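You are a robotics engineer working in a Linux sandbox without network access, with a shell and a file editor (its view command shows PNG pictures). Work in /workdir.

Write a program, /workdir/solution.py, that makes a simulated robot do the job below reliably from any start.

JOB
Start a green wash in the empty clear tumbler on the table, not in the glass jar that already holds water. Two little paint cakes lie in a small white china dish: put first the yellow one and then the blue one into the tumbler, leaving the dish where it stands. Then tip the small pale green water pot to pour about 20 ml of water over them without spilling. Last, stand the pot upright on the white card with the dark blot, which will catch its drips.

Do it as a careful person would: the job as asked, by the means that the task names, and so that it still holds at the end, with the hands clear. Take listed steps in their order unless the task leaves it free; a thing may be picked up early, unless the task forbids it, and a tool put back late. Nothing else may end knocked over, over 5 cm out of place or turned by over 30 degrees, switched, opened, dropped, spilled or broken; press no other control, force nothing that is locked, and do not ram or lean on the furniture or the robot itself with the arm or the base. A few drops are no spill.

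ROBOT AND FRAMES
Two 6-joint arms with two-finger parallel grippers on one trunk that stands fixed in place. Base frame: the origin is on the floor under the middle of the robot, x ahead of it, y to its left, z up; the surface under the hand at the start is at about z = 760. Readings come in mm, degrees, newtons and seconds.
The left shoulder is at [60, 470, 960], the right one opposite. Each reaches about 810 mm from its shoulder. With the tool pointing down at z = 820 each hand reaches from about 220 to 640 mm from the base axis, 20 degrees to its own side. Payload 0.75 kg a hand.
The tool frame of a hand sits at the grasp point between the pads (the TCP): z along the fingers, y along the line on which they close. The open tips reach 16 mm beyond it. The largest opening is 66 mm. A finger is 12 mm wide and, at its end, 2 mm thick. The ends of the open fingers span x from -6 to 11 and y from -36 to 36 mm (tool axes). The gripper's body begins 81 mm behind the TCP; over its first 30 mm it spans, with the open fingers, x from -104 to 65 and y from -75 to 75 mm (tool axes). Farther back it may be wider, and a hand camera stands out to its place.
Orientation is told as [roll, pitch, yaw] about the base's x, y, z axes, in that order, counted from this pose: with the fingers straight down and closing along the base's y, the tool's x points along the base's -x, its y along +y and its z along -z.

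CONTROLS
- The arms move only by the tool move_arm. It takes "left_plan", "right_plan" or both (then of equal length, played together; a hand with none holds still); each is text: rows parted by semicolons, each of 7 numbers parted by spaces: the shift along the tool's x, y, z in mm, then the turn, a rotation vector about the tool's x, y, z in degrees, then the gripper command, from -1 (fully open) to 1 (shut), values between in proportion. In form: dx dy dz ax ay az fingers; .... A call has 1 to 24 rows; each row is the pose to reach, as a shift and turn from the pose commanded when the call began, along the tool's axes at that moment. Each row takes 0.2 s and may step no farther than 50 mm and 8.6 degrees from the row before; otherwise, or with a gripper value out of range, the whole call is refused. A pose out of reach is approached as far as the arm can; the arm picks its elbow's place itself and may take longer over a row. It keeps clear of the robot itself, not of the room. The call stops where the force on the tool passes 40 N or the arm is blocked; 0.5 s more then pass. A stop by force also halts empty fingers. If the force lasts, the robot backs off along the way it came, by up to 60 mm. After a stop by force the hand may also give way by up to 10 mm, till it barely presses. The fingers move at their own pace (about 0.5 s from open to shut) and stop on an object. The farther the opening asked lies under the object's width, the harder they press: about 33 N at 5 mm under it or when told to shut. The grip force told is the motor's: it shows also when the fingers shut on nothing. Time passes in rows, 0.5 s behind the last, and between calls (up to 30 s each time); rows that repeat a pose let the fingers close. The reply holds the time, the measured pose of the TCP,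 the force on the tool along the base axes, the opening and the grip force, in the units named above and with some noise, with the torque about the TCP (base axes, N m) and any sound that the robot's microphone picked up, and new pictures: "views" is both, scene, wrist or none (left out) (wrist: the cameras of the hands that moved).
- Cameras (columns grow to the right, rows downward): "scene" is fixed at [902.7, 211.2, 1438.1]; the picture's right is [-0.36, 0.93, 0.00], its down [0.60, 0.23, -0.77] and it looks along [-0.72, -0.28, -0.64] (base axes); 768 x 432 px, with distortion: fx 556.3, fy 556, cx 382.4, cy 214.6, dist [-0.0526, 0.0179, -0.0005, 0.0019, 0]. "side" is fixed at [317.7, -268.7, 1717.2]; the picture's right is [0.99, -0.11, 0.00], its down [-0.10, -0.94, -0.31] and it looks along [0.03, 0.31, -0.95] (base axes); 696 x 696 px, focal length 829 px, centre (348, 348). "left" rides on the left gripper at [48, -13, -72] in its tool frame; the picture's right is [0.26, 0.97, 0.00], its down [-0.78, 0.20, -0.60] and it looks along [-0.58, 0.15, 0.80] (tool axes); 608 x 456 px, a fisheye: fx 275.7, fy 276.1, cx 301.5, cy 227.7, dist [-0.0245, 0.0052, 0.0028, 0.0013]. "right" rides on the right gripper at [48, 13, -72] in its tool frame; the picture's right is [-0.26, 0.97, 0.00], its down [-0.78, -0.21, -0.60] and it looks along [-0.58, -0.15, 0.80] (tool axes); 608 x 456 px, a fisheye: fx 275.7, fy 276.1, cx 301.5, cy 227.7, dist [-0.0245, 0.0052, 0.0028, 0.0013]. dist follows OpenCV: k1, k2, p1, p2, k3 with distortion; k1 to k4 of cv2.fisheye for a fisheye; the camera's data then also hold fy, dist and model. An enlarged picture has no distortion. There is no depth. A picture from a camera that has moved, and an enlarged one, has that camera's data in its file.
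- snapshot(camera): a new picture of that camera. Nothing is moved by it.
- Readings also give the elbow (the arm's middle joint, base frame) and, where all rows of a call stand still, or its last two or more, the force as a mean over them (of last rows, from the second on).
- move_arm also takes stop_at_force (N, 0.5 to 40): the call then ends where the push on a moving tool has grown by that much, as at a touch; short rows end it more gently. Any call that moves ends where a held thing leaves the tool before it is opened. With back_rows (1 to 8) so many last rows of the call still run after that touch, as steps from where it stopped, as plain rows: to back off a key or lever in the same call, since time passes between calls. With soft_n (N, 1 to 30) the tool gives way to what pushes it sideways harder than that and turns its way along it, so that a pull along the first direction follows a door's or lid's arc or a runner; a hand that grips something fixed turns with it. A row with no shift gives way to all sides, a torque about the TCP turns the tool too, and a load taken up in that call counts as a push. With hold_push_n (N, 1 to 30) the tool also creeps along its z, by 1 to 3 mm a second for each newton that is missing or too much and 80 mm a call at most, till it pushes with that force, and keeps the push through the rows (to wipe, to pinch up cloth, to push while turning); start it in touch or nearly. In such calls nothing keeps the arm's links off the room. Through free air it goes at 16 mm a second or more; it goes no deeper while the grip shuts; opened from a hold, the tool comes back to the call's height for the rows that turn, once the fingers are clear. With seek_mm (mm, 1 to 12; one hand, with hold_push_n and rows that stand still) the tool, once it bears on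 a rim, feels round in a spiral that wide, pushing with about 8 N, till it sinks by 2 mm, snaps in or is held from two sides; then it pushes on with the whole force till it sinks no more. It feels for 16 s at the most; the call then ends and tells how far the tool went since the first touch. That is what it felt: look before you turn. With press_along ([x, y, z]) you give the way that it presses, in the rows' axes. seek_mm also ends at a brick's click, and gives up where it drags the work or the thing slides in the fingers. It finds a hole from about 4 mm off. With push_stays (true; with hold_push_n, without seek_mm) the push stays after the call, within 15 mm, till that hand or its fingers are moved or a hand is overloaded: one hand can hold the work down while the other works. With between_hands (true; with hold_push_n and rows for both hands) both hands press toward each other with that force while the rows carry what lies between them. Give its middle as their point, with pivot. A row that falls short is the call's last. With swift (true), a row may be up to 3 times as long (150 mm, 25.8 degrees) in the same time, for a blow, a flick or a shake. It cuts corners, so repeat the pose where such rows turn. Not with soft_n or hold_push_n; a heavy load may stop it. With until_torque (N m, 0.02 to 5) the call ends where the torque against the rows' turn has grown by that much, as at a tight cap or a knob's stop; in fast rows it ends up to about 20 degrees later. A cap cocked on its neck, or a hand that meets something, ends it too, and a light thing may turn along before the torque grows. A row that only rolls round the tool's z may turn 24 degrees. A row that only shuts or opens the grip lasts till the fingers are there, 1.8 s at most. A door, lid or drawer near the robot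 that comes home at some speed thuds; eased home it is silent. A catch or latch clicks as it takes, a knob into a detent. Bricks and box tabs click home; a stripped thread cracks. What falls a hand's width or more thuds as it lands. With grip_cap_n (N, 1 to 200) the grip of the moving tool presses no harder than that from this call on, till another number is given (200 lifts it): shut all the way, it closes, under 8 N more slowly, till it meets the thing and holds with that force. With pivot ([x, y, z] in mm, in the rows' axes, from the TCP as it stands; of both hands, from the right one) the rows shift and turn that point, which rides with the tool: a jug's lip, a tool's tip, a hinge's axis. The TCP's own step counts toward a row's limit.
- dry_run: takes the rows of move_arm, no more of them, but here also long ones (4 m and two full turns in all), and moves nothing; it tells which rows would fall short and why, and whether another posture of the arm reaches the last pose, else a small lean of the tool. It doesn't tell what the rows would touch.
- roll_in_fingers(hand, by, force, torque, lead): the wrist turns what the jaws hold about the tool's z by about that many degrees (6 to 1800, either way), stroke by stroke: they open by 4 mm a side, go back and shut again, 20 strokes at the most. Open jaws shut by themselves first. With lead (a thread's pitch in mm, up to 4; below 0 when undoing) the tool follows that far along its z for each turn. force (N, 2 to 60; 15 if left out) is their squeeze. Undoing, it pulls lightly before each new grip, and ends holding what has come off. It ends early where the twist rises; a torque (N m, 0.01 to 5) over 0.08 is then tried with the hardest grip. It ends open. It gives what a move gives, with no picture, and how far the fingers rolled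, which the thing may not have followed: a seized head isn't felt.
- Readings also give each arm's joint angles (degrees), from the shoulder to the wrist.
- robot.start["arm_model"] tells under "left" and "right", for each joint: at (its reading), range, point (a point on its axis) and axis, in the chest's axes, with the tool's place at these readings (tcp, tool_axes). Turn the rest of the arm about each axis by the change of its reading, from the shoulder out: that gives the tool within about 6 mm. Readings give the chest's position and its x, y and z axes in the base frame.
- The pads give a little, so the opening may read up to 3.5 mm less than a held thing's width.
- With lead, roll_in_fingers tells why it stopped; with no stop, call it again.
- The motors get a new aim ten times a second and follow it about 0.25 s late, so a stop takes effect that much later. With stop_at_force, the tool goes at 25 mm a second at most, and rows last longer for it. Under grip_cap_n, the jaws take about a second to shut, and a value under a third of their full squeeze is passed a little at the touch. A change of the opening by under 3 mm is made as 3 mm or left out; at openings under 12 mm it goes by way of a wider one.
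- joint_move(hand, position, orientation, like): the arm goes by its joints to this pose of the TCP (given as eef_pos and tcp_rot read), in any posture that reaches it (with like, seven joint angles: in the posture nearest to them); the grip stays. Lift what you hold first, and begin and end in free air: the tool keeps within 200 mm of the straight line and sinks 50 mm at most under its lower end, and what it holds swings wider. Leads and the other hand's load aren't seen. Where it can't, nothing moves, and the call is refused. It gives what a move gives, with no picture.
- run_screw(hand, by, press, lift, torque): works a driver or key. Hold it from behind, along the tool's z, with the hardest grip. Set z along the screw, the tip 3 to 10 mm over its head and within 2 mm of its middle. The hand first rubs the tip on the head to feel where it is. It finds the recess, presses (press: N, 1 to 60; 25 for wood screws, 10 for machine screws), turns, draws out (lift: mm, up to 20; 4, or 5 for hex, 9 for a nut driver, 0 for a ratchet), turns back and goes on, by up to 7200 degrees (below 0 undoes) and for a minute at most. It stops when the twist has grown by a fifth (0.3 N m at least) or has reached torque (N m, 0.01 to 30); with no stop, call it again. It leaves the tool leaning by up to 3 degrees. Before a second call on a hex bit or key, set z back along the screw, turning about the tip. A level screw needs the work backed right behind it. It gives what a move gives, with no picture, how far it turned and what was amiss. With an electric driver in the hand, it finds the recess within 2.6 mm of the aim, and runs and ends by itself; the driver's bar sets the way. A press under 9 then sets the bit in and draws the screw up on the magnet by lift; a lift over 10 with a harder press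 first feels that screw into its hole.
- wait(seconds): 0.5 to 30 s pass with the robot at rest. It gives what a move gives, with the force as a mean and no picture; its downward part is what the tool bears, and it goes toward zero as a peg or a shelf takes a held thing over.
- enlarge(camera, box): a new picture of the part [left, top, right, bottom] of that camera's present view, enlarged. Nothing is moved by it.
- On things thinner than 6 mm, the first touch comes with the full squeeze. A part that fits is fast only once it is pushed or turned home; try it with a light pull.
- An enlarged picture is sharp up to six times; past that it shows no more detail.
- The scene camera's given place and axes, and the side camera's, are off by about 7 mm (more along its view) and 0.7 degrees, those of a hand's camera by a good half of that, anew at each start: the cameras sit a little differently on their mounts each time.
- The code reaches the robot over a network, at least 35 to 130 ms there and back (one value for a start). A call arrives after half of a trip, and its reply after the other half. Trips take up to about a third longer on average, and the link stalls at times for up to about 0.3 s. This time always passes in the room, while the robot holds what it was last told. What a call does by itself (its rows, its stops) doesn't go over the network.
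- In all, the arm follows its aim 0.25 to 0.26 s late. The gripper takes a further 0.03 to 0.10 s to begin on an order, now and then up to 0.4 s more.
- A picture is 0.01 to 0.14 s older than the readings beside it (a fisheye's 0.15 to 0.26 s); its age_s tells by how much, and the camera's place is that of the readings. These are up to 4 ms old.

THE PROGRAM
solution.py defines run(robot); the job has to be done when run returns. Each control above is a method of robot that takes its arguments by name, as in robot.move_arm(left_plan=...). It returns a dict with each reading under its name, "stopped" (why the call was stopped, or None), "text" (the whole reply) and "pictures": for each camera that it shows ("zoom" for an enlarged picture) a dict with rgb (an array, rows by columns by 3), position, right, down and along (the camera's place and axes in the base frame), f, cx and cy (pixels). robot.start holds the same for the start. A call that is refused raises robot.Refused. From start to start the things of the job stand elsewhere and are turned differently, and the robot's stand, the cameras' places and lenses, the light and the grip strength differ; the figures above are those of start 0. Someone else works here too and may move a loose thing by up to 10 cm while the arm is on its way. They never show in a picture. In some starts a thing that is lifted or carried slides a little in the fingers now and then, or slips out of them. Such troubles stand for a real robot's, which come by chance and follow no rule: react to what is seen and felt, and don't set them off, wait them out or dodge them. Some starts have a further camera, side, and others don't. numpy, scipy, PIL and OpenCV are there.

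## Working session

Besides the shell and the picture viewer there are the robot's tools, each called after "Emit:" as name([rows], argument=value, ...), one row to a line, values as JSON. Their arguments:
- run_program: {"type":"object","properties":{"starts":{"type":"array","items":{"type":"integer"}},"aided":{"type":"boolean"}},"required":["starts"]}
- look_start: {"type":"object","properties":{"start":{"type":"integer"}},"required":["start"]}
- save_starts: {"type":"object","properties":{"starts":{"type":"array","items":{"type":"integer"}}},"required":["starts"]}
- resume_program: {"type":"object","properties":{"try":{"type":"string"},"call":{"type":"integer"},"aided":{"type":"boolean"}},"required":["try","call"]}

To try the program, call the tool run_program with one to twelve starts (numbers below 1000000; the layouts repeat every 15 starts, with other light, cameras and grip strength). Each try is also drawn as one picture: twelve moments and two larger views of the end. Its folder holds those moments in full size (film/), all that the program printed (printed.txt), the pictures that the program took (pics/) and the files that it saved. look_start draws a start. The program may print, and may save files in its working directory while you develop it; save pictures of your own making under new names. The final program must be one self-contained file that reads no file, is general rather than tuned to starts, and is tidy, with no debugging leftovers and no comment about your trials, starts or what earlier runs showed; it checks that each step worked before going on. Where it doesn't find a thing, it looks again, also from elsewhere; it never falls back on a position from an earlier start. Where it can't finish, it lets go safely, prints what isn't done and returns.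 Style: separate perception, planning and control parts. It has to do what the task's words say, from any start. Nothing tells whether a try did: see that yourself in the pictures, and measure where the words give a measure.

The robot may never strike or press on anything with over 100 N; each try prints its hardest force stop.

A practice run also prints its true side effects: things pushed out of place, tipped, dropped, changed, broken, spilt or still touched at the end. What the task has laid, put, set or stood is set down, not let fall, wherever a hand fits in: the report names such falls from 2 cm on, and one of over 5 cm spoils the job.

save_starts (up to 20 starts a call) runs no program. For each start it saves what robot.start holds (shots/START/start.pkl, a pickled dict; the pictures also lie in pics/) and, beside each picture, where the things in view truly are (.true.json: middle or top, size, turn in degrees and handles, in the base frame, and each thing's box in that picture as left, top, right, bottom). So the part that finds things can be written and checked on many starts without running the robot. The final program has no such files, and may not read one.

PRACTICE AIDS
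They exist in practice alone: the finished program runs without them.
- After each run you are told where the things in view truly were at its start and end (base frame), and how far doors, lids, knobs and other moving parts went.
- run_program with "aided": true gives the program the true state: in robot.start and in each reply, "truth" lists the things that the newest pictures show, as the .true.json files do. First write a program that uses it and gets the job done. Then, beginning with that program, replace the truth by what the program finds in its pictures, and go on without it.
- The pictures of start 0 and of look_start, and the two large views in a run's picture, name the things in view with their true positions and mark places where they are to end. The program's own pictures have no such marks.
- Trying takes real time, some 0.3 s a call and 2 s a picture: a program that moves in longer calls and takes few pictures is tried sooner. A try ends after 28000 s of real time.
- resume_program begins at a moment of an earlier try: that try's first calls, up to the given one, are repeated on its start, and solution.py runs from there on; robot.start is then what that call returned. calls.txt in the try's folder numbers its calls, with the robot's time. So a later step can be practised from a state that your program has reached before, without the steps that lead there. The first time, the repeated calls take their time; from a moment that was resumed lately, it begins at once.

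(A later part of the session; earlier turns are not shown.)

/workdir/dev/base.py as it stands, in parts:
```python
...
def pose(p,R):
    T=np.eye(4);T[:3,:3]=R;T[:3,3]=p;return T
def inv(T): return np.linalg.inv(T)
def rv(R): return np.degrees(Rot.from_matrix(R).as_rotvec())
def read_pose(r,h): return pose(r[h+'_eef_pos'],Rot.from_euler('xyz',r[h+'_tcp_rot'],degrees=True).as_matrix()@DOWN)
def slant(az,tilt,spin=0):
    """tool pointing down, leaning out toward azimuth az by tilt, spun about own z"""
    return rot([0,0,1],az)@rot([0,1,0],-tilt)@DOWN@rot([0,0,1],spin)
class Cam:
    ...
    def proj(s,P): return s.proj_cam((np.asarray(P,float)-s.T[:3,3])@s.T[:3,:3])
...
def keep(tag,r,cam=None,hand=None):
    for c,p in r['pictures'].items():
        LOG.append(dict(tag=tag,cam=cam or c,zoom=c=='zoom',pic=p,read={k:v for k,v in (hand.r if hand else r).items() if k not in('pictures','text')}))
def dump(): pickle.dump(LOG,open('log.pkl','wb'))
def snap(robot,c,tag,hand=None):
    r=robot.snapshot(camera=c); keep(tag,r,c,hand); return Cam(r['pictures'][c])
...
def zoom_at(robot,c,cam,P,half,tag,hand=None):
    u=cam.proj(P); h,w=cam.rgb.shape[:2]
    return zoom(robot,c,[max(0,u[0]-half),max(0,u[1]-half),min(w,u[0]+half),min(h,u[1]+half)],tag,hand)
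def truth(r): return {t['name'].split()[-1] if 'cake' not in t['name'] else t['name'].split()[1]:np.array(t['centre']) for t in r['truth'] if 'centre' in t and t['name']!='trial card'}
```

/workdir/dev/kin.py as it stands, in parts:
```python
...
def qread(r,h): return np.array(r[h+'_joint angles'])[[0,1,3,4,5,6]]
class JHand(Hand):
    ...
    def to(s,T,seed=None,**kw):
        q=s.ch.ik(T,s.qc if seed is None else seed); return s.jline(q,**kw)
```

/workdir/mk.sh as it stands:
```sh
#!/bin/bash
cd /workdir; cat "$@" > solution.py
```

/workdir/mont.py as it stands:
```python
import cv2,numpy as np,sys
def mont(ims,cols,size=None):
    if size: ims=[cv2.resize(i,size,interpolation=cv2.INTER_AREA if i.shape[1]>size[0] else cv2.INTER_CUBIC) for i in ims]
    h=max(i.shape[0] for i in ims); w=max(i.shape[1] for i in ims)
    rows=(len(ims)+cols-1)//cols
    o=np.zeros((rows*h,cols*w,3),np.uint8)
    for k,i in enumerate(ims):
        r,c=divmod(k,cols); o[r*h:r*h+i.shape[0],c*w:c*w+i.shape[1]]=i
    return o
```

```bash
cd /workdir; cat runs/004_start0/printed.txt | cut -c1-70
```

```text
[ 52.55  22.09 108.23  -0.   -28.28  -0.05]
joint 0
   0 [ 0.04  0.84 -0.06 -0.56 -0.08  0.5 ] [2.5, -0.9, 5.9]
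   0.5 [ 0.25  0.75 -0.01 -0.56 -0.14  0.42] [2.5, -1.5, 4.9]
   1 [ 0.1   0.78 -0.22 -0.44  0.24  0.11] [3.4, -2.4, 5.1]
   1.5 [ 0.24  0.79 -0.29 -0.56  0.21  0.31] [-1.3, 1.9, 2.4]
   2 [ 0.24  0.7  -0.21 -0.56  0.21  0.3 ] [2.1, -0.5, 5.0]
   3 [ 0.37  0.76 -0.32 -0.56  0.25  0.24] [-6.2, 5.1, 1.2]
   2 [-0.2   0.78 -0.34 -0.45  0.26  0.42] [-1.0, -1.1, 3.3]
   1.5 [ 0.01  0.65 -0.28 -0.57  0.22  0.68] [-5.6, 3.8, 1.8]
   1 [ 0.02  0.59 -0.28 -0.56  0.09  0.58] [-10.8, 6.2, 2.2]
   0.5 [-0.09  0.52 -0.23 -0.45  0.11  0.42] [-6.5, 4.1, 1.4]
   0 [-0.19  0.52 -0.23 -0.45  0.1   0.42] [-8.5, 5.9, 0.6]
   -1 [ 0.02  0.4  -0.14 -0.45 -0.26  0.53] [-9.8, 6.2, 1.1]
   0 [ 0.22  0.4  -0.16 -0.45 -0.13  0.23] [-11.1, 9.2, -0.1]
joint 1
   0 [ 0.19  0.38 -0.11 -0.45 -0.17  0.2 ] [-8.9, 7.9, 0.1]
   0.5 [ 0.18  0.64 -0.11 -0.57 -0.03  0.24] [-7.5, 5.8, 1.7]
   1 [ 0.17  0.44  0.02 -0.57 -0.16  0.24] [-6.3, 5.4, 1.9]
   1.5 [ 0.17  0.55 -0.16 -0.58  0.01  0.24] [-7.9, 7.0, 0.9]
   2 [ 0.18  0.91 -0.13 -0.58  0.12  0.25] [1.4, -0.3, 5.4]
   3 [ 0.17  0.73 -0.12 -0.59  0.09  0.24] [-4.9, 4.1, 1.8]
   2 [ 0.17 -0.35  0.09 -0.59 -0.34  0.24] [-10.1, 5.8, -1.7]
   1.5 [ 0.18 -0.8   0.05 -0.59 -0.24  0.26] [0.9, 0.3, -4.4]
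   1 [ 0.15 -1.3   0.06 -0.48 -0.26  0.18] [7.4, -4.9, -4.3]
   0.5 [ 0.12 -1.62  0.16 -0.46 -0.33  0.43] [13.7, -8.8, -3.2]
   0 [ 0.16 -1.64  0.09 -0.46 -0.25  0.48] [10.0, -7.9, -4.7]
   -1 [ 0.13 -1.8   0.11 -0.46 -0.31  0.44] [5.9, -3.9, -6.0]
   0 [ 0.15 -0.73 -0.09 -0.57  0.22  0.52] [10.5, -9.0, -0.4]
joint 2
   0 [ 0.15 -0.71 -0.13 -0.57  0.24  0.52] [9.2, -6.2, -1.4]
   0.5 [ 0.13 -0.76  0.46 -0.57  0.    0.5 ] [3.2, -2.3, -2.3]
   1 [ 0.14 -0.8   0.43 -0.57 -0.03  0.51] [8.6, -6.1, -0.5]
   1.5 [ 0.17 -0.75  0.38 -0.57  0.08  0.54] [9.1, -6.1, -0.7]
   2 [ 0.14 -0.75  0.42 -0.58  0.04  0.51] [6.9, -4.6, -0.5]
   3 [ 0.11 -0.73  0.2  -0.48  0.13  0.34] [9.5, -6.6, -0.5]
   2 [ 0.1  -0.74 -0.3  -0.59 -0.06  0.38] [-6.7, 5.5, -5.2]
   1.5 [ 0.06 -0.71 -0.36 -0.47 -0.02  0.28] [-6.6, 5.4, -3.9]
   1 [ 0.09 -0.69 -0.16 -0.58 -0.15  0.26] [-1.4, 1.6, -2.5]
   0.5 [ 0.08 -0.68 -0.38 -0.47 -0.24  0.3 ] [-5.4, 4.9, -3.0]
   0 [ 0.04 -0.66 -0.7  -0.46  0.06  0.26] [-3.5, 2.9, -3.6]
   -1 [ 0.06 -0.71 -0.1  -0.45 -0.18  0.27] [-7.8, 5.2, -4.2]
   0 [ 0.02 -0.69  0.6  -0.45 -0.01  0.23] [7.5, -6.2, 1.6]
joint 3
   0 [ 0.02 -0.67  0.49 -0.45 -0.01  0.23] [8.7, -7.1, 1.1]
   0.5 [ 0.05 -0.61  0.38 -0.38  0.04  0.48] [2.4, -2.0, -1.6]
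   1 [ 0.06 -0.63  0.43 -0.43 -0.09  0.46] [3.8, -1.8, -1.5]
   1.5 [ 0.05 -0.64  0.42 -0.36 -0.15  0.47] [3.0, -0.7, -2.4]
   2 [ 0.06 -0.62  0.39 -0.4  -0.12  0.45] [2.5, -2.4, -1.1]
   3 [ 0.02 -0.63  0.33 -0.38 -0.11  0.4 ] [9.8, -6.6, -0.1]
   2 [ 0.06 -0.63  0.37 -0.63 -0.18  0.35] [5.1, -2.3, -0.5]
   1.5 [ 0.04 -0.62  0.28 -0.59 -0.13  0.27] [5.7, -4.3, 1.0]
   1 [ 0.04 -0.63  0.35 -0.66 -0.19  0.35] [5.8, -3.4, 0.1]
   0.5 [ 0.06 -0.61  0.33 -0.73 -0.1   0.35] [5.2, -4.4, -0.1]
   0 [ 0.05 -0.62  0.29 -0.68 -0.06  0.37] [6.8, -4.3, 0.0]
   -1 [ 0.05 -0.6   0.26 -0.71 -0.07  0.28] [6.8, -5.5, 0.0]
   0 [ 0.01 -0.61  0.27 -0.12 -0.06  0.07] [7.1, -4.0, 0.6]
joint 4
   0 [-0.   -0.59  0.23 -0.23 -0.04  0.1 ] [6.8, -4.4, 1.1]
   0.5 [ 0.05 -0.56  0.06 -0.23  0.66  0.15] [7.1, -5.0, -1.8]
   1 [ 0.05 -0.55  0.01 -0.46  0.24  0.26] [1.5, -1.1, -2.5]
   1.5 [ 0.01 -0.6   0.14 -0.36  0.11  0.16] [1.0, -0.2, -2.8]
   2 [ 0.04 -0.55  0.04 -0.37  0.11  0.09] [-1.6, 2.2, -2.2]
   3 [ 0.01 -0.6   0.14 -0.38  0.16  0.06] [-1.4, 0.6, -2.3]
   2 [-0.03 -0.62  0.15 -0.38 -0.33  0.03] [1.4, -0.5, -0.8]
   1.5 [ 0.01 -0.6   0.18 -0.48 -0.72  0.11] [-5.9, 3.6, -1.7]
   1 [-0.01 -0.55  0.11 -0.47 -0.16  0.1 ] [6.4, -5.1, 0.9]
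   0.5 [ 0.   -0.55  0.08 -0.58 -0.38  0.26] [-0.8, 0.1, -0.5]
   0 [ 0.03 -0.54  0.1  -0.46 -0.46  0.24] [-2.4, 2.2, -0.4]
   -1 [ 0.02 -0.5   0.1  -0.57 -0.3   0.39] [0.4, -0.9, 0.3]
   0 [ 0.01 -0.51  0.07 -0.46  0.14  0.32] [-2.9, 1.1, -2.5]
joint 5
   0 [ 0.   -0.56  0.17 -0.46 -0.2   0.31] [-5.0, 3.3, -1.7]
   0.5 [ 0.01 -0.53  0.14 -0.46  0.    0.67] [6.4, -4.9, 1.2]
   1 [ 0.01 -0.5   0.08 -0.47 -0.07  0.53] [5.1, -3.1, 0.1]
   1.5 [ 0.01 -0.51 -0.01 -0.47  0.24  0.39] [9.2, -6.8, -0.1]
   2 [ 0.02 -0.47 -0.06 -0.49 -0.15  0.85] [-2.8, 1.9, -2.2]
   3 [ 0.03 -0.48 -0.05 -0.51 -0.04  0.67] [3.1, -2.4, 0.9]
   2 [ 0.03 -0.48 -0.04 -0.5  -0.05 -0.24] [5.7, -4.0, 0.9]
   1.5 [ 0.02 -0.49 -0.03 -0.49 -0.06 -0.1 ] [2.5, -2.6, -0.4]
   1 [ 0.02 -0.48 -0.02 -0.48 -0.08  0.04] [1.4, -1.3, -0.7]
   0.5 [ 0.02 -0.43 -0.12 -0.47  0.05 -0.01] [5.9, -3.7, 0.0]
   0 [ 0.01 -0.43 -0.11 -0.46  0.04 -0.07] [6.2, -4.0, 0.6]
   -1 [ 0.   -0.42 -0.13 -0.45  0.04 -0.29] [5.7, -3.8, -0.8]
   0 [-0.01 -0.43 -0.11 -0.46  0.04  0.31] [0.0, -0.5, -0.7]
  w [-0.04 -0.43 -0.07 -0.46  0.1   0.27] [2.1, -0.6, -0.7]
  w [-0.06 -0.45  0.02 -0.46  0.04  0.25] [0.5, -0.6, -0.2]
  w [-0.08 -0.39 -0.05 -0.46  0.14  0.24] [1.8, -0.8, 0.2]
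```

```bash
cd /workdir; cat > dev/hull.py <<'E'
exec(open('dev/base.py').read()); from mont import mont
from scipy.optimize import minimize
from scipy.ndimage import map_coordinates
np.set_printoptions(suppress=True,precision=2,linewidth=200)
L=[l for l in pickle.load(open('runs/004_start0/log.pkl','rb')) if l['tag']=='tt']
cams=[Cam(l['pic']) for l in L]; Ts=[read_pose(l['read'],'left') for l in L]
sd=[]
for c in cams:
    im=cv2.GaussianBlur(c.rgb,(0,0),0.8).astype(float); m=((im[...,0]-im[...,2])<14)
    m=cv2.morphologyEx(m.astype(np.uint8),cv2.MORPH_OPEN,np.ones((3,3)))
    sd.append(cv2.distanceTransform(m,2,5)-cv2.distanceTransform(1-m,2,5))
cv2.imwrite('v/a.png',mont([np.where((s>0)[...,None],c.rgb[...,::-1]//2+np.uint8([0,0,90]),c.rgb[...,::-1]) for s,c in zip(sd,cams)],5,(300,300)))
def carve(x,G):
    # x: world shift, world rotation about the tcp
    v=np.full(len(G),1e9)
    for c,T,s in zip(cams,Ts,sd):
        R=Rot.from_rotvec(np.radians(x[3:6])).as_matrix()@T[:3,:3]
        u=c.proj(G@R.T+T[:3,3]+x[:3]); v=np.minimum(v,map_coordinates(s,[u[:,1],u[:,0]],order=1,mode='nearest'))
    return v
G=np.stack(np.meshgrid(np.arange(-40,40,2.),np.arange(-40,40,2.),np.arange(-50,25,3.),indexing='ij'),-1).reshape(-1,3)
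z=Ts[0][:3,2]; e1=np.cross(z,[0,0,1]);e1/=np.linalg.norm(e1);e2=np.cross(z,e1)
def X(p): return np.r_[p[0]*e1+p[1]*e2,p[2]*e1+p[3]*e2]
f=lambda p:-np.clip(carve(X(p),G)/4+0.5,0,1).sum()
o=minimize(lambda p:f([p[0],0,0,p[1]]),[0,0],method='Nelder-Mead',options=dict(initial_simplex=[[0,0],[4,0],[0,2]],xatol=.05,fatol=1)); print(o.x,o.fun)
x=X([o.x[0],0,0,o.x[1]])
ax=np.arange(-50,50,.5); ims=[]
for zz in [20,16,14,12,10,5,0,-10,-20,-30,-35,-40,-45,-50,-55,-60,-65,-70]:
    G=np.stack(np.meshgrid(ax,ax,[zz],indexing='ij'),-1).reshape(-1,3); m=carve(x,G)>0
    if m.any():
        p=G[m][:,:2]; c,r=cv2.minEnclosingCircle(p.astype(np.float32)); print(zz,p.min(0),p.max(0),np.round(c,1),round(r,1))
    im=cv2.cvtColor((m.reshape(200,200)*255).astype(np.uint8),8); cv2.circle(im,(100,100),74,(0,0,255));cv2.putText(im,str(zz),(3,15),0,.5,(0,255,0)); ims.append(im)
cv2.imwrite('v/b.png',np.vstack([cv2.resize(mont(ims,6),(1500,750)),cv2.imread('v/a.png')[:300]]))
E
PYTHONPATH=. python3 dev/hull.py
```

```text
Traceback (most recent call last):
  File "/workdir/dev/hull.py", line 1, in <module>
    exec(open('dev/base.py').read()); from mont import mont
    ~~~~^^^^^^^^^^^^^^^^^^^^^^^^^^^^
  File "<string>", line 1, in <module>
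ModuleNotFoundError: No module named 'cv2'
```

View /workdir/v/b.png

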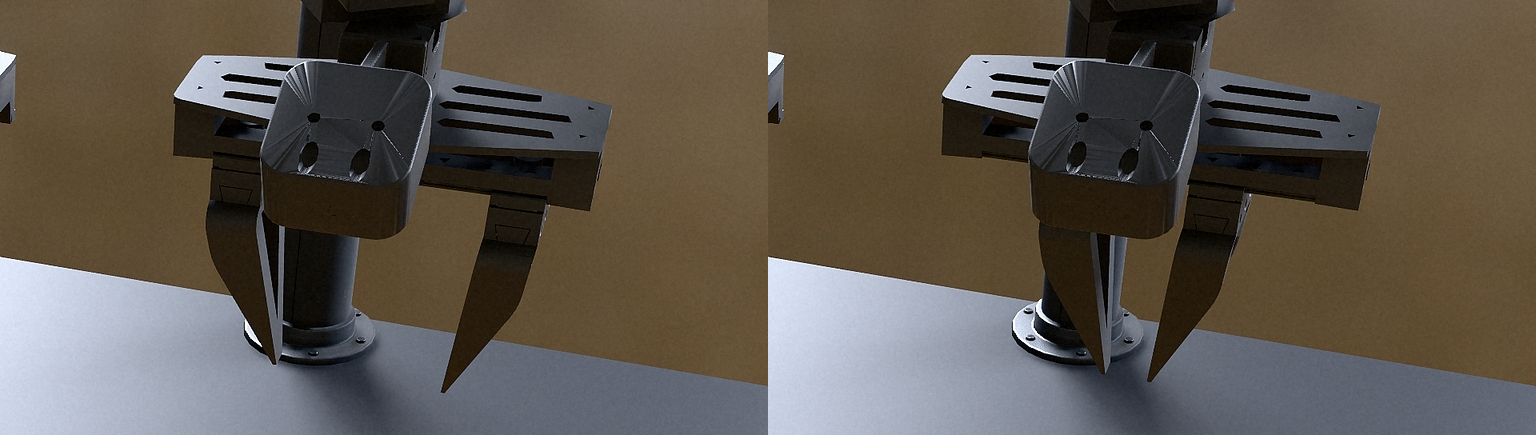

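```bash
cd /workdir; cp mont.py dev/; python3 dev/hull.py
```

```text
[ 2.36 -0.05] -1197.207983470098
16 [-1.  -8.5] [1.  9.5] [0.2 0.5] 9.0
14 [-2.  -9.5] [ 2.  10.5] [0.2 0.5] 10.2
12 [ -2.5 -10.5] [ 3.  11.5] [0.2 0.5] 11.2
10 [ -3.5 -11.5] [ 3. 12.] [-1.2  0.2] 11.8
5 [ -5.5 -13.5] [ 4.5 14.5] [-0.5  0.2] 14.6
0 [ -7.5 -16. ] [ 9.5 16.5] [-0.3 -0.3] 17.3
-10 [-11.5 -20.5] [14. 20.] [ 0.4 -1.2] 22.4
-20 [-15.  -26.5] [16.  24.5] [ 0.6 -1.2] 28.2
-30 [-18.5 -30.5] [18.5 30.5] [-0.2 -1.1] 33.8
-35 [-20.5 -32.5] [20. 30.] [-0.3 -1.6] 35.7
-40 [-22.5 -34. ] [22. 31.] [ 0.  -2.4] 37.3
-45 [-24.5 -34.5] [28. 31.] [ 1.8 -2.2] 39.8
-50 [-26.5 -35. ] [28.5 31. ] [ 1.  -1.7] 41.3
-55 [-24.  -33.5] [24.5 31.5] [-1.1 -3. ] 38.2
-60 [-20.5 -34.5] [20.  46.5] [-2.5  5. ] 42.8
-65 [-21. -34.] [20.  49.5] [-1.8  7.3] 44.9
-70 [-20.5 -50. ] [19.5 49.5] [-3.2  0.5] 51.0
```

View /workdir/v/b.png

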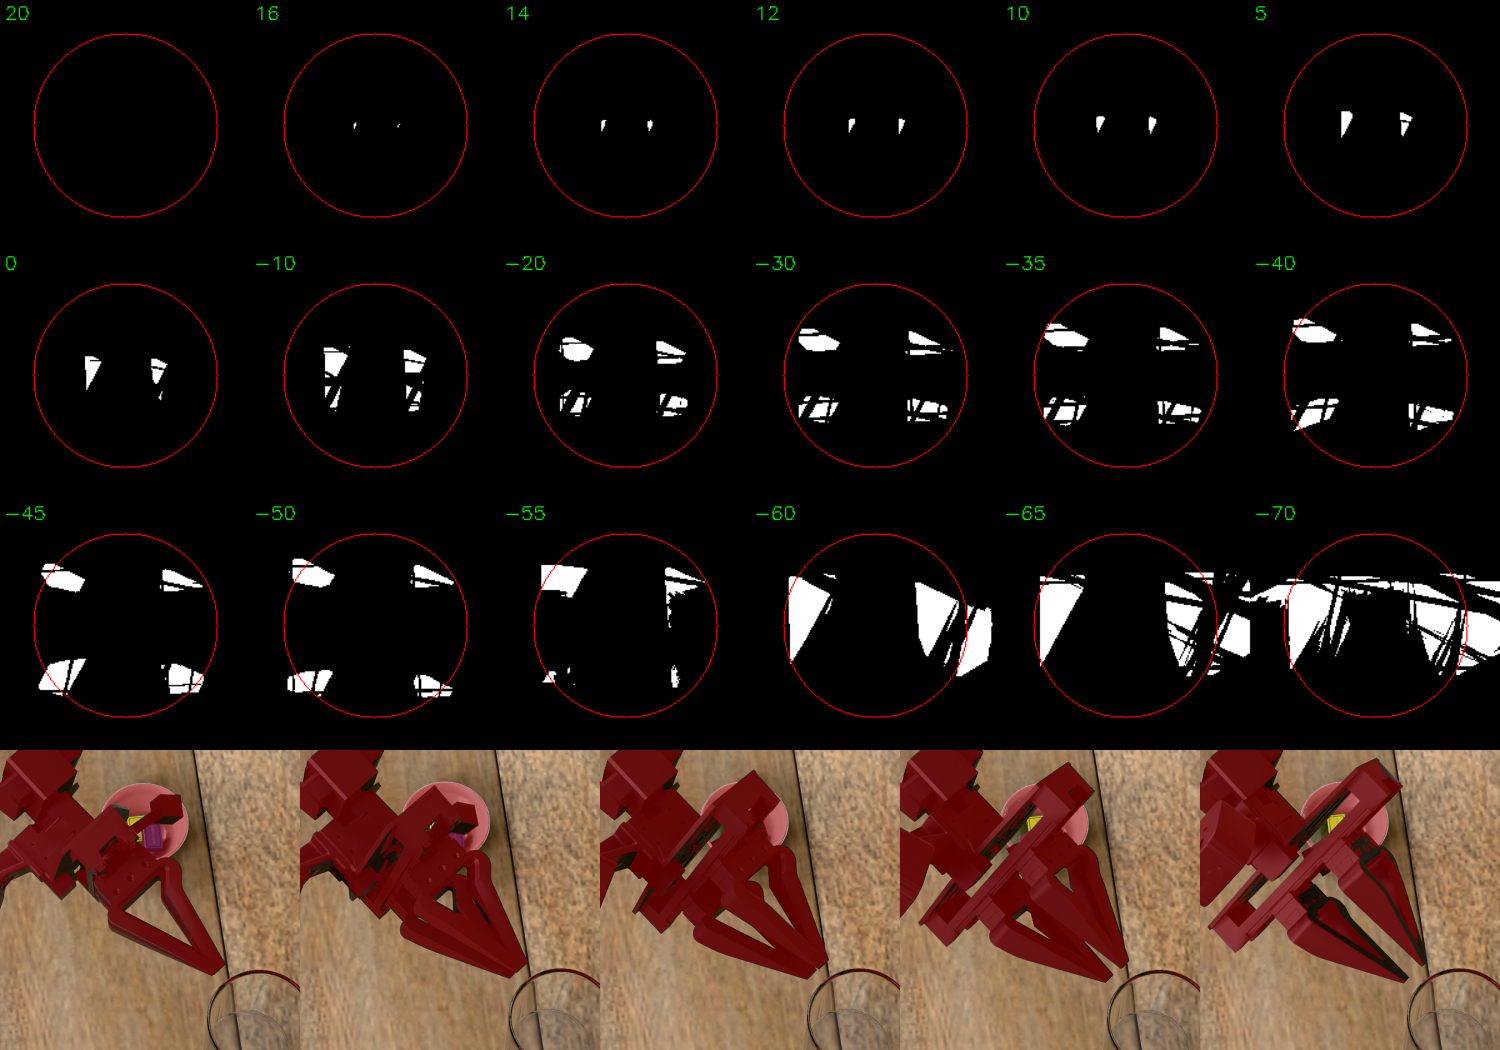

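```bash
cd /workdir; cat > dev/e3.py <<'E'
def run(robot):
    np.set_printoptions(suppress=True,precision=2,linewidth=200)
    L=JHand(robot,'left');R=JHand(robot,'right')
    keep('start',robot.start)
    t=truth(robot.start); pickle.dump(robot.start['truth'],open('truth.pkl','wb'))
    def look(H,P,tilt=0,spin=0,daz=0,tag='p'):
        sg=1 if H.h=='left' else -1
        az=np.degrees(np.arctan2(P[1]-470*sg,P[0]-60))
        H.to(pose(P,slant(az+daz,tilt,spin)),seed=[-az*sg,20,80,0,60,0],views='wrist'); keep(tag,H.r)
    R.to(pose([300,-480,1050],slant(0,0)),seed=[0,0,90,0,80,0])
    L.to(pose([300,480,1050],slant(0,0)),seed=[0,0,90,0,80,0])
    sc=snap(robot,'scene','clear')
    if 'side' in robot.start['pictures']: snap(robot,'side','clear')
    for n in ['dish','pot','glass','card']: zoom_at(robot,'scene',sc,t[n],90,'sz')
    D=t['dish']*[1,1,0];G=t['glass']*[1,1,0];P=t['pot']*[1,1,0];C=t['card']*[1,1,0]
    look(L,D+[0,0,980]); look(L,D+[0,0,900]); look(L,D+[0,0,830]);
    zoom_at(robot,'left',Cam(L.r['pictures']['left']),t['dish'],110,'dish',L)
    look(L,D+[0,0,830],spin=60);zoom_at(robot,'left',Cam(L.r['pictures']['left']),t['dish'],110,'dish',L)
    look(L,D+[0,0,830],spin=-60);zoom_at(robot,'left',Cam(L.r['pictures']['left']),t['dish'],110,'dish',L)
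    look(L,D+[0,0,900],tilt=20); look(L,D+[0,0,900],tilt=40)
    look(L,G+[0,0,930],tilt=25);zoom_at(robot,'left',Cam(L.r['pictures']['left']),t['glass']+[0,0,30],130,'glass',L)
    look(L,G+[0,0,890],tilt=20);zoom_at(robot,'left',Cam(L.r['pictures']['left']),t['glass']+[0,0,30],150,'glass',L)
    look(L,G+[0,0,930],tilt=25,spin=90)
    L.to(pose([300,480,1050],slant(0,0)),seed=[0,0,90,0,80,0])
    look(R,C+[0,0,980]); look(R,C+[0,0,880]); look(R,P+[0,0,930],tilt=10);look(R,P+[0,0,860],tilt=10)
    zoom_at(robot,'right',Cam(R.r['pictures']['right']),t['pot']+[0,0,10],100,'pot',R)
    look(R,P+[0,0,900],tilt=30);look(R,P+[0,0,900],tilt=50);look(R,P+[0,0,900],tilt=50,spin=90);look(R,P+[0,0,900],tilt=50,spin=170)
    look(R,C+[0,0,980],spin=90)
    dump()
E
./mk.sh dev/base.py dev/kin.py dev/e3.py
```

```text
(no output)
```

Emit:
run_program(starts=[0,1,8], aided=true)

```text
start 0: the program ran to its end; ended at 56 s after 34 calls; force stops 0; side effects: none; picture: runs/005_start0/film.png
truly, at the start (base frame, mm): lemon yellow cake middle [420.0, 201.0, 768.0], turned -90.0 degrees; spare rinsing glass middle [483.0, -3.0, 806.0], turned 97.0 degrees; cobalt blue cake middle [430.0, 190.0, 776.0], turned -92.0 degrees; celadon water pot middle [471.0, -132.0, 787.0], turned 164.0 degrees; blotted card middle [375.0, -214.0, 761.0], turned 96.0 degrees; china tinting dish middle [425.0, 200.0, 772.0], turned -90.0 degrees
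truly, at the end (base frame, mm): lemon yellow cake middle [420.0, 201.0, 768.0], turned -90.0 degrees; spare rinsing glass middle [483.0, -3.0, 806.0], turned 97.0 degrees; cobalt blue cake middle [430.0, 190.0, 776.0], turned -92.0 degrees; celadon water pot middle [471.0, -132.0, 787.0], turned 164.0 degrees; blotted card middle [375.0, -214.0, 761.0], turned 96.0 degrees; embosser lever middle [617.0, -410.0, 969.0], turned to -0.0 degrees (shut 0.0, open 50.0); trial card middle [607.0, -135.0, 761.0], turned -94.0 degrees; small presentation card middle [697.0, -260.0, 761.0], turned -84.0 degrees; embossing die middle [682.0, -410.0, 817.0], slid to 0.0 (shut 0.0, open 12.0); watercolour block middle [582.0, 535.0, 765.0], turned -87.0 degrees; china tinting dish middle [425.0, 200.0, 772.0], turned -90.0 degrees; soapstone seal middle [762.0, -110.0, 794.0], turned -82.0 degrees; slate inkstone middle [692.0, 15.0, 770.0], turned -90.0 degrees; seal paste lid middle [777.0, -180.0, 783.0], turned -90.0 degrees; pot of red seal paste middle [777.0, -180.0, 772.0], turned -90.0 degrees
truly, parts that move: embosser lever turns from 0 (shut) to 50 (open) degrees: -0 at the start, -0 to -0 on the way, -0 at the end; embossing die slides from 0 (shut) to 12 (open) mm: 0 at the start, 0 to 0 on the way, 0 at the end; right ribbon tab turns from 0 (shut) to 50 (open) degrees: -1 at the start, -1 to -1 on the way, -1 at the end

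start 1: the program ran to its end; ended at 56 s after 34 calls; force stops 0; side effects: none; picture: runs/005_start1/film.png
truly, at the start (base frame, mm): lemon yellow cake middle [520.0, 201.0, 768.0], turned -90.0 degrees; spare rinsing glass middle [419.0, 74.0, 806.0], turned 163.0 degrees; cobalt blue cake middle [531.0, 190.0, 776.0], turned -92.0 degrees; celadon water pot middle [530.0, -172.0, 787.0], turned -67.0 degrees; blotted card middle [411.0, -115.0, 761.0], turned 119.0 degrees; china tinting dish middle [525.0, 200.0, 772.0], turned -90.0 degrees
truly, at the end (base frame, mm): lemon yellow cake middle [520.0, 201.0, 768.0], turned -90.0 degrees; spare rinsing glass middle [419.0, 74.0, 806.0], turned 163.0 degrees; cobalt blue cake middle [531.0, 190.0, 776.0], turned -92.0 degrees; celadon water pot middle [530.0, -172.0, 787.0], turned -67.0 degrees; blotted card middle [411.0, -115.0, 761.0], turned 119.0 degrees; trial card middle [633.0, -135.0, 761.0], turned -94.0 degrees; china tinting dish middle [525.0, 200.0, 772.0], turned -90.0 degrees; slate inkstone middle [718.0, 15.0, 770.0], turned -90.0 degrees; small presentation card middle [723.0, -260.0, 761.0], turned -84.0 degrees; soapstone seal middle [788.0, -110.0, 794.0], turned -82.0 degrees; embosser lever middle [717.0, -410.0, 969.0], turned to -0.0 degrees (shut 0.0, open 50.0); seal paste lid middle [803.0, -180.0, 783.0], turned -90.0 degrees
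truly, parts that move: embosser lever turns from 0 (shut) to 50 (open) degrees: -0 at the start, -0 to -0 on the way, -0 at the end; right ribbon tab turns from 0 (shut) to 50 (open) degrees: -1 at the start, -1 to -1 on the way, -1 at the end; supply drawer slides from 0 (shut) to 320 (open) mm: 0 at the start, 0 to 0 on the way, 0 at the end; embossing die slides from 0 (shut) to 12 (open) mm: 0 at the start, 0 to 0 on the way, 0 at the end

start 8: the program ran to its end; ended at 59 s after 35 calls; force stops 0; side effects: none; picture: runs/005_start8/film.png
truly, at the start (base frame, mm): lemon yellow cake middle [470.0, 151.0, 768.0], turned -90.0 degrees; spare rinsing glass middle [370.0, -6.0, 806.0], turned 5.0 degrees; cobalt blue cake middle [481.0, 140.0, 776.0], turned -92.0 degrees; celadon water pot middle [475.0, -142.0, 787.0], turned -93.0 degrees; blotted card middle [349.0, -144.0, 761.0], turned 94.0 degrees; china tinting dish middle [475.0, 150.0, 772.0], turned -90.0 degrees; trial card middle [561.0, -185.0, 761.0], turned -94.0 degrees
truly, at the end (base frame, mm): lemon yellow cake middle [470.0, 151.0, 768.0], turned -90.0 degrees; spare rinsing glass middle [370.0, -6.0, 806.0], turned 5.0 degrees; cobalt blue cake middle [481.0, 140.0, 776.0], turned -92.0 degrees; celadon water pot middle [475.0, -142.0, 787.0], turned -93.0 degrees; blotted card middle [349.0, -144.0, 761.0], turned 94.0 degrees; trial card middle [561.0, -185.0, 761.0], turned -94.0 degrees; slate inkstone middle [646.0, -35.0, 770.0], turned -90.0 degrees; china tinting dish middle [475.0, 150.0, 772.0], turned -90.0 degrees; small presentation card middle [651.0, -310.0, 761.0], turned -84.0 degrees; soapstone seal middle [716.0, -160.0, 794.0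], turned -82.0 degrees; seal paste lid middle [731.0, -230.0, 783.0], turned -90.0 degrees; pot of red seal paste middle [731.0, -230.0, 772.0], turned -90.0 degrees; embosser lever middle [667.0, -460.0, 969.0], turned to -0.0 degrees (shut 0.0, open 50.0)
truly, parts that move: embosser lever turns from 0 (shut) to 50 (open) degrees: -0 at the start, -0 to -0 on the way, -0 at the end; right ribbon tab turns from 0 (shut) to 50 (open) degrees: -1 at the start, -1 to -1 on the way, -1 at the end; supply drawer slides from 0 (shut) to 320 (open) mm: 0 at the start, 0 to 0 on the way, 0 at the end
```

```bash
cd /workdir; python3 -c "
from mont import *
import pickle
L=pickle.load(open('runs/005_start0/log.pkl','rb'))
print([(i,l['tag'],l['cam']) for i,l in enumerate(L)])
ims=[l['pic']['rgb'][...,::-1] for l in L]
z=[i for i,l in enumerate(L) if l['tag'] in('dish','glass','pot')]
cv2.imwrite('v/a.png',np.vstack([mont([ims[i-1] for i in [z[0],z[4],z[5]]],3,(512,384)),mont([ims[i] for i in [z[0],z[4],z[5]]],3,(512,512))]))
"
```

```text
[(0, 'start', 'scene'), (1, 'start', 'right'), (2, 'start', 'left'), (3, 'start', 'side'), (4, 'clear', 'scene'), (5, 'clear', 'side'), (6, 'sz', 'scene'), (7, 'sz', 'scene'), (8, 'sz', 'scene'), (9, 'sz', 'scene'), (10, 'p', 'left'), (11, 'p', 'left'), (12, 'p', 'left'), (13, 'dish', 'left'), (14, 'p', 'left'), (15, 'dish', 'left'), (16, 'p', 'left'), (17, 'dish', 'left'), (18, 'p', 'left'), (19, 'p', 'left'), (20, 'p', 'left'), (21, 'glass', 'left'), (22, 'p', 'left'), (23, 'glass', 'left'), (24, 'p', 'left'), (25, 'p', 'right'), (26, 'p', 'right'), (27, 'p', 'right'), (28, 'p', 'right'), (29, 'pot', 'right'), (30, 'p', 'right'), (31, 'p', 'right'), (32, 'p', 'right'), (33, 'p', 'right'), (34, 'p', 'right')]
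```

View /workdir/v/a.png

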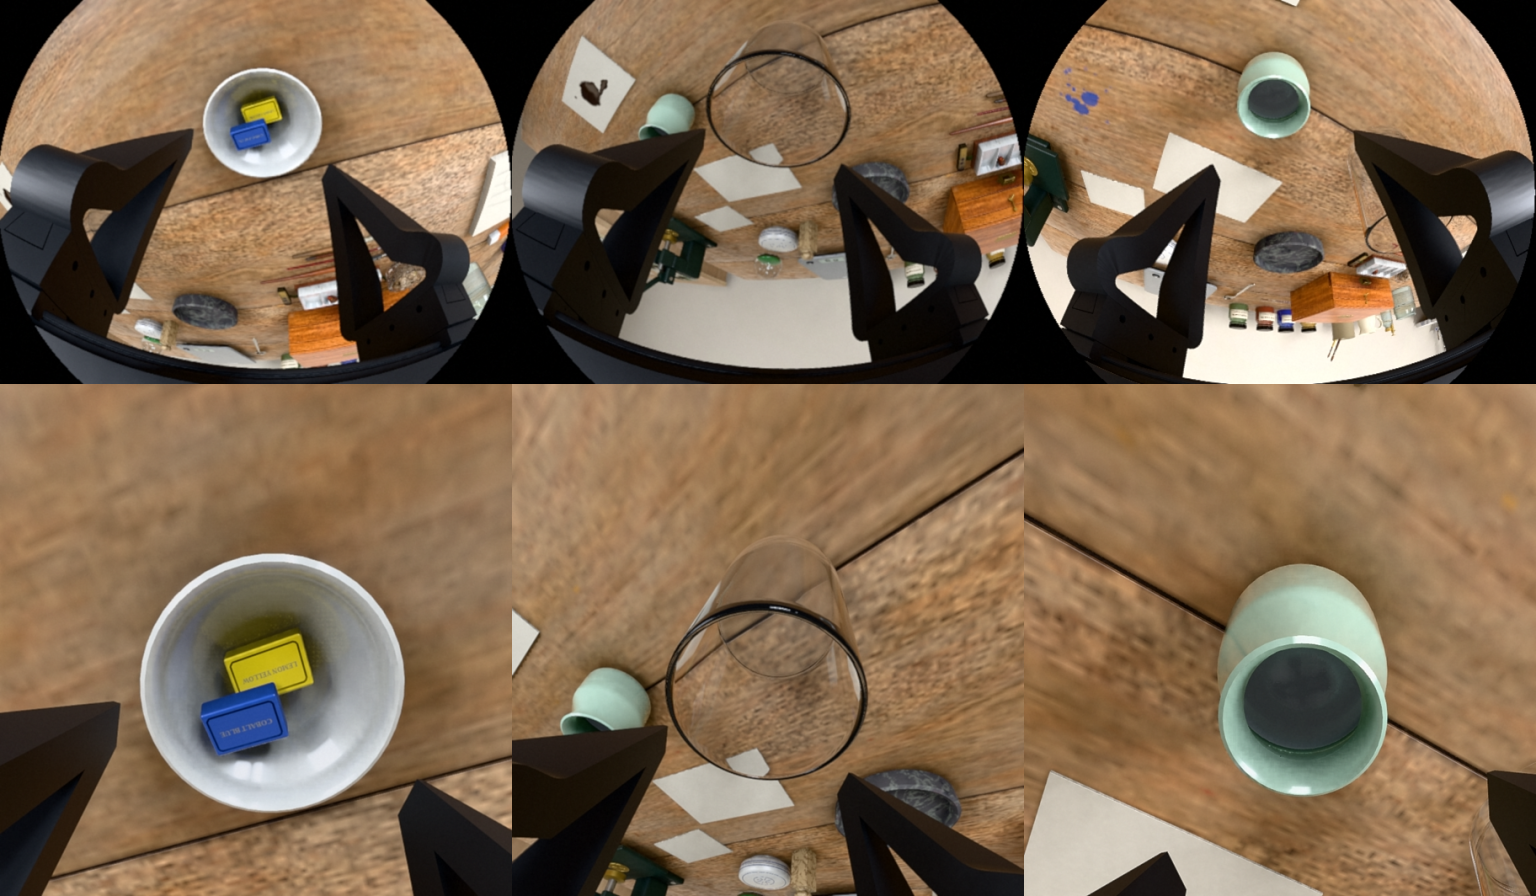

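```bash
cd /workdir; cat > dev/reg.py <<'E'
from scipy.optimize import least_squares
TABLE=760.;X0,Y0,NX,NY=150,-600,750,1300
GRID=np.stack(np.meshgrid(X0+np.arange(NX,dtype=np.float32),Y0+np.arange(NY,dtype=np.float32),[np.float32(TABLE)],indexing='ij'),-1)[:,:,0]
def woodmask(rgb):
    f=cv2.GaussianBlur(rgb,(0,0),2).astype(np.float32); r,g,b=f[...,0],f[...,1],f[...,2]
    return ((r>55)&(r>b*1.15)&(r>g*1.02))
def ortho(cam,maxmm=3.0):
    u=cam.proj(GRID[::5,::5].astype(float)).astype(np.float32)
    mx,my=np.meshgrid(np.arange(NY,dtype=np.float32)/5,np.arange(NX,dtype=np.float32)/5)
    u=cam.proj(GRID).astype(np.float32)
    ok=cv2.remap(cv2.morphologyEx(woodmask(cam.rgb).astype(np.uint8),cv2.MORPH_CLOSE,np.ones((5,5))),u,None,cv2.INTER_NEAREST)>0
    d=GRID-cam.T[:3,3]; dist=np.linalg.norm(d,axis=-1); mm=dist/cam.K[0,0]*dist/np.abs(d[...,2])
    ok&=(mm<(maxmm if cam.model=='fisheye' else 9))&((d@cam.T[:3,2])>0.35*dist)
    g=np.log(cv2.remap(cam.rgb.astype(np.float32).mean(2),u,None,cv2.INTER_LINEAR,borderMode=cv2.BORDER_REPLICATE)+10)
    w=cv2.erode(ok.astype(np.uint8),np.ones((5,5))).astype(np.float32)
    hp=(cv2.GaussianBlur(g*w,(0,0),1.2)/(cv2.GaussianBlur(w,(0,0),1.2)+1e-4)-cv2.GaussianBlur(g*w,(0,0),5)/(cv2.GaussianBlur(w,(0,0),5)+1e-4))*w
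    hp/=np.sqrt(cv2.GaussianBlur(hp*hp,(0,0),5)/(cv2.GaussianBlur(w,(0,0),5)+1e-3)+0.01**2)
    return hp,w
def match(A,B,search,half=24,step=20,thr=0.4):
    (a,wa),(b,wb)=A,B; cover=cv2.blur(wa,(2*half,2*half)); cb=cv2.blur(wb,(2*half,2*half)); out=[]; m=half+search
    a=np.pad(a,m);b=np.pad(b,m)
    for i in range(0,NX,step):
        for j in range(0,NY,step):
            if cover[i,j]<0.85 or cb[i,j]<0.7: continue
            s=cv2.matchTemplate(b[i:i+2*m+1,j:j+2*m+1],a[i+search:i+m+half+1,j+search:j+m+half+1],cv2.TM_CCOEFF_NORMED)
            _,v,_,(y,x)=cv2.minMaxLoc(s)
            if v<thr or min(x,y)==0 or max(x,y)==2*search: continue
            dx=(s[x+1,y]-s[x-1,y])/(2*(2*v-s[x+1,y]-s[x-1,y])+1e-9); dy=(s[x,y+1]-s[x,y-1])/(2*(2*v-s[x,y+1]-s[x,y-1])+1e-9)
            out.append([X0+i,Y0+j,X0+i+x-search+dx,Y0+j+y-search+dy,v])
    return np.array(out).reshape(-1,5)
def moved(T,x): return pose(T[:3,3]+x[:3],Rot.from_rotvec(np.radians(x[3:])).as_matrix()@T[:3,:3])
def hit(T,rays,z=TABLE):
    d=rays@T[:3,:3].T; return (T[:3,3]+d*((z-T[2,3])/d[:,2])[:,None])[:,:2]
def to_rays(T,xy):
    d=(np.c_[xy,np.full(len(xy),TABLE)]-T[:3,3])@T[:3,:3]; return d/np.linalg.norm(d,axis=1)[:,None]
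def locate(cam,M,verbose=False):
    T0=cam.T.copy(); x=np.zeros(6)
    for search,step in [(50,24),(10,20),(4,16)]:
        m=match(ortho(cam),M,search,step=step,thr=0.35)
        if len(m)<8: return None
        if search>20:
            H,inl=cv2.findHomography(m[:,:2],m[:,2:4],cv2.RANSAC,3.0); n0=len(m); m=m[inl[:,0]>0]
        rays=to_rays(cam.T,m[:,:2])
        f=lambda x:np.r_[(hit(moved(T0,x),rays)-m[:,2:4]).ravel(),x/[20,20,20,8,8,8]]
        o=least_squares(f,x,loss='cauchy',f_scale=0.7); x=o.x; cam.T=moved(T0,x)
        e=np.linalg.norm(o.fun[:-6].reshape(-1,2),axis=1)
        if verbose: print('     ',search,len(m),(e<1.5).sum(),np.median(e).round(2),x.round(1))
    return len(m),(e<1.5).sum(),np.median(e)
E
cat > dev/t1.py <<'E'
import sys,time
for f in ['base','kin','reg']: exec(open(f'dev/{f}.py').read())
from mont import mont
np.set_printoptions(suppress=True,precision=1,linewidth=200)
L=pickle.load(open(f'runs/005_start{sys.argv[1]}/log.pkl','rb'))
refs={l['cam']:ortho(Cam(l['pic'])) for l in L if l['tag']=='clear'}
show=[refs['scene'][0],refs['side'][0]]
for l in L:
    if l['tag'] in('p','start') and l['cam'] in('left','right'):
        h=l['cam'];Tr=read_pose(l['read'],h); s=f"{h[0]} {qread(l['read'],h).round(0)}".ljust(42)
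        for k,M in refs.items():
            c=Cam(l['pic']);T0=c.T.copy();t=time.time();r=locate(c,M)
            if r is None: s+=' none'.ljust(52);continue
            Tt=c.T@inv(T0)@Tr; D=inv(Tr)@Tt
            s+=f" {r[0]:3d} {r[1]:3d} {r[2]:.2f} w{Tt[:3,3]-Tr[:3,3]} t{rv(D[:3,:3])}".ljust(52)
        print(s)
        if len(show)<4 and l['tag']=='p': show.append(ortho(c)[0])
cv2.imwrite('v/a.png',mont([cv2.cvtColor(np.clip(128+50*s,0,255).astype(np.uint8),8) for s in show],2,(780,450)))
E
time python3 dev/t1.py 0
```

```text
r [60. 10. 73. -0. 97. 60.]                511 477 0.48 w[-16.2 -12.2   4.6] t[ 0.2 -2.1 -4.1] 455 443 0.13 w[-6.4 -3.9  1.4] t[ 0.3 -1.8 -3.8]   
l [ 60.  12.  69.   0. 100.  60.]          466 459 0.29 w[-20.1 -14.4  11.3] t[ 1.   0.4 -1.7] 631 616 0.16 w[-8.5 -7.8  7.2] t[ 1.1  0.8 -1.4]   
l [36. 19. 79.  0. 82. -0.]                337 337 0.40 w[-18.2 -10.7  10.7] t[ 1.7 -0.  -2.1] 639 635 0.22 w[-10.7  -6.6   7.2] t[ 1.6 -0.2 -1.9]
l [36. 23. 88.  0. 68. -0.]                262 260 0.39 w[-18.3 -11.8  10.5] t[ 1.5 -0.1 -2.3] 492 488 0.21 w[-10.3  -7.8   7.8] t[ 1.5 -0.2 -2. ]
l [36. 29. 93.  0. 58. -0.]                150 150 0.38 w[-18.2 -12.    9.9] t[ 1.4 -0.1 -2.5] 296 295 0.20 w[-10.   -8.1   8. ] t[ 1.5 -0.1 -2.2]
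l [ 36.  30.  92.   1.  58. -61.]          150 149 0.21 w[-17.2  -8.1   9.8] t[ 1.2 -0.8 -2.7] 202 200 0.19 w[-9.8 -4.7  7.3] t[ 1.1 -1.  -2.4]   
l [36. 30. 92.  1. 58. 59.]                185 185 0.17 w[-14.7 -14.9   9.4] t[ 0.8  0.8 -2.5] 264 261 0.07 w[ -7.1 -10.4   7.7] t[ 0.9  0.7 -2.2]
l [ 36.  14. 107.   0.  40.   0.]          194 192 0.44 w[-19.4 -10.2   8.3] t[ 1.  -0.1 -2.8] 394 392 0.19 w[-11.2  -6.5   5.9] t[ 1.1 -0.2 -2.6]
l [ 36.   9. 123.   1.  10.  -0.]          140 139 0.28 w[-20.4  -8.3   6.5] t[ 0.   0.1 -2.8] 286 284 0.18 w[-11.6  -4.3   3.7] t[ 0.5 -0.  -2.6]
l [48. 44. 51.  0. 61. -0.]                118 101 0.53 w[-17.6  -7.2   8.4] t[ 1.1  0.1 -2.5] 260 244 0.27 w[-11.7  -1.6   5.6] t[ 1.2 -0.2 -2.2]
l [48. 49. 47.  0. 64. -0.]                107  81 0.50 w[-18.7  -7.2   9.4] t[ 1.2 -0.7 -2.2] 249 221 0.27 w[-11.4  -2.8   7.2] t[ 1.4 -0.3 -2.1]
l [ 48.  46.  50.   0.  61. -90.]          177 162 0.25 w[-13.3  -3.8   8.3] t[ 0.8 -1.1 -2.6] 217 210 0.19 w[-8.1  1.3  6.1] t[ 0.6 -1.1 -2.3]   
r [39. 10. 92.  1. 78.  0.]                475 465 0.54 w[-11.4 -15.2   3.9] t[ 1.7 -1.  -4.8] 332 310 0.13 w[-4.4 -6.3  2. ] t[ 1.8 -0.7 -4.4]   
r [ 39.  17. 102.   1.  61.   0.]          286 284 0.42 w[-11.  -13.9   4.3] t[ 1.5 -0.9 -5.3] 181 180 0.10 w[-4.3 -5.3  3. ] t[ 1.6 -0.7 -4.8]   
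r [39. 30. 71.  1. 68. -0.]                313 305 0.36 w[-12.8 -12.6   3. ] t[ 1.5 -1.  -5. ] 369 367 0.11 w[-6.8 -5.3  1.5] t[ 1.6 -0.8 -4.7]   
r [39. 34. 77.  1. 58. -0.]                207 206 0.30 w[-12.8 -11.9   3.4] t[ 1.3 -0.9 -5.3] 261 261 0.10 w[-7.  -4.9  2.4] t[ 1.4 -0.7 -4.9]   
r [39. 24. 96.  1. 32. -0.]                190 183 0.23 w[-14.4 -11.7   3.1] t[ 0.5 -0.9 -5.8] 234 233 0.12 w[-8.6 -4.6  2.3] t[ 0.8 -0.7 -5.4]   
r [ 40.  20. 112.  -0.  -0.   0.]          102  97 0.18 w[-16.6 -11.    1.3] t[-0.9 -0.9 -5.4] 127 126 0.14 w[-11.   -3.8   0.7] t[-0.5 -0.8 -5.2]
r [ 40.  20. 112.  30.  -0.  61.]          102  98 0.26 w[-20.1  -7.4   0.7] t[-0.9  0.5 -6.2] 170 155 0.19 w[-14.1  -0.3  -0.4] t[-0.6  0.1 -5.9]
r [ 40.  20. 112.  57.  -0. 113.]          263 243 0.45 w[-18.   -5.8   4.6] t[ 0.5  0.7 -5.6] 413 388 0.16 w[-12.2   1.1   3.1] t[ 0.2  0.5 -5.4]
r [39. 12. 93.  0. 77. 90.]                372 331 0.37 w[-12.8  -9.9   5. ] t[-0.5 -1.2 -4.7] 223 219 0.15 w[-6.9 -1.2  1.2] t[-0.4 -1.7 -4.2]   
real	0m26.206s
user	0m25.639s
sys	0m1.352s
```

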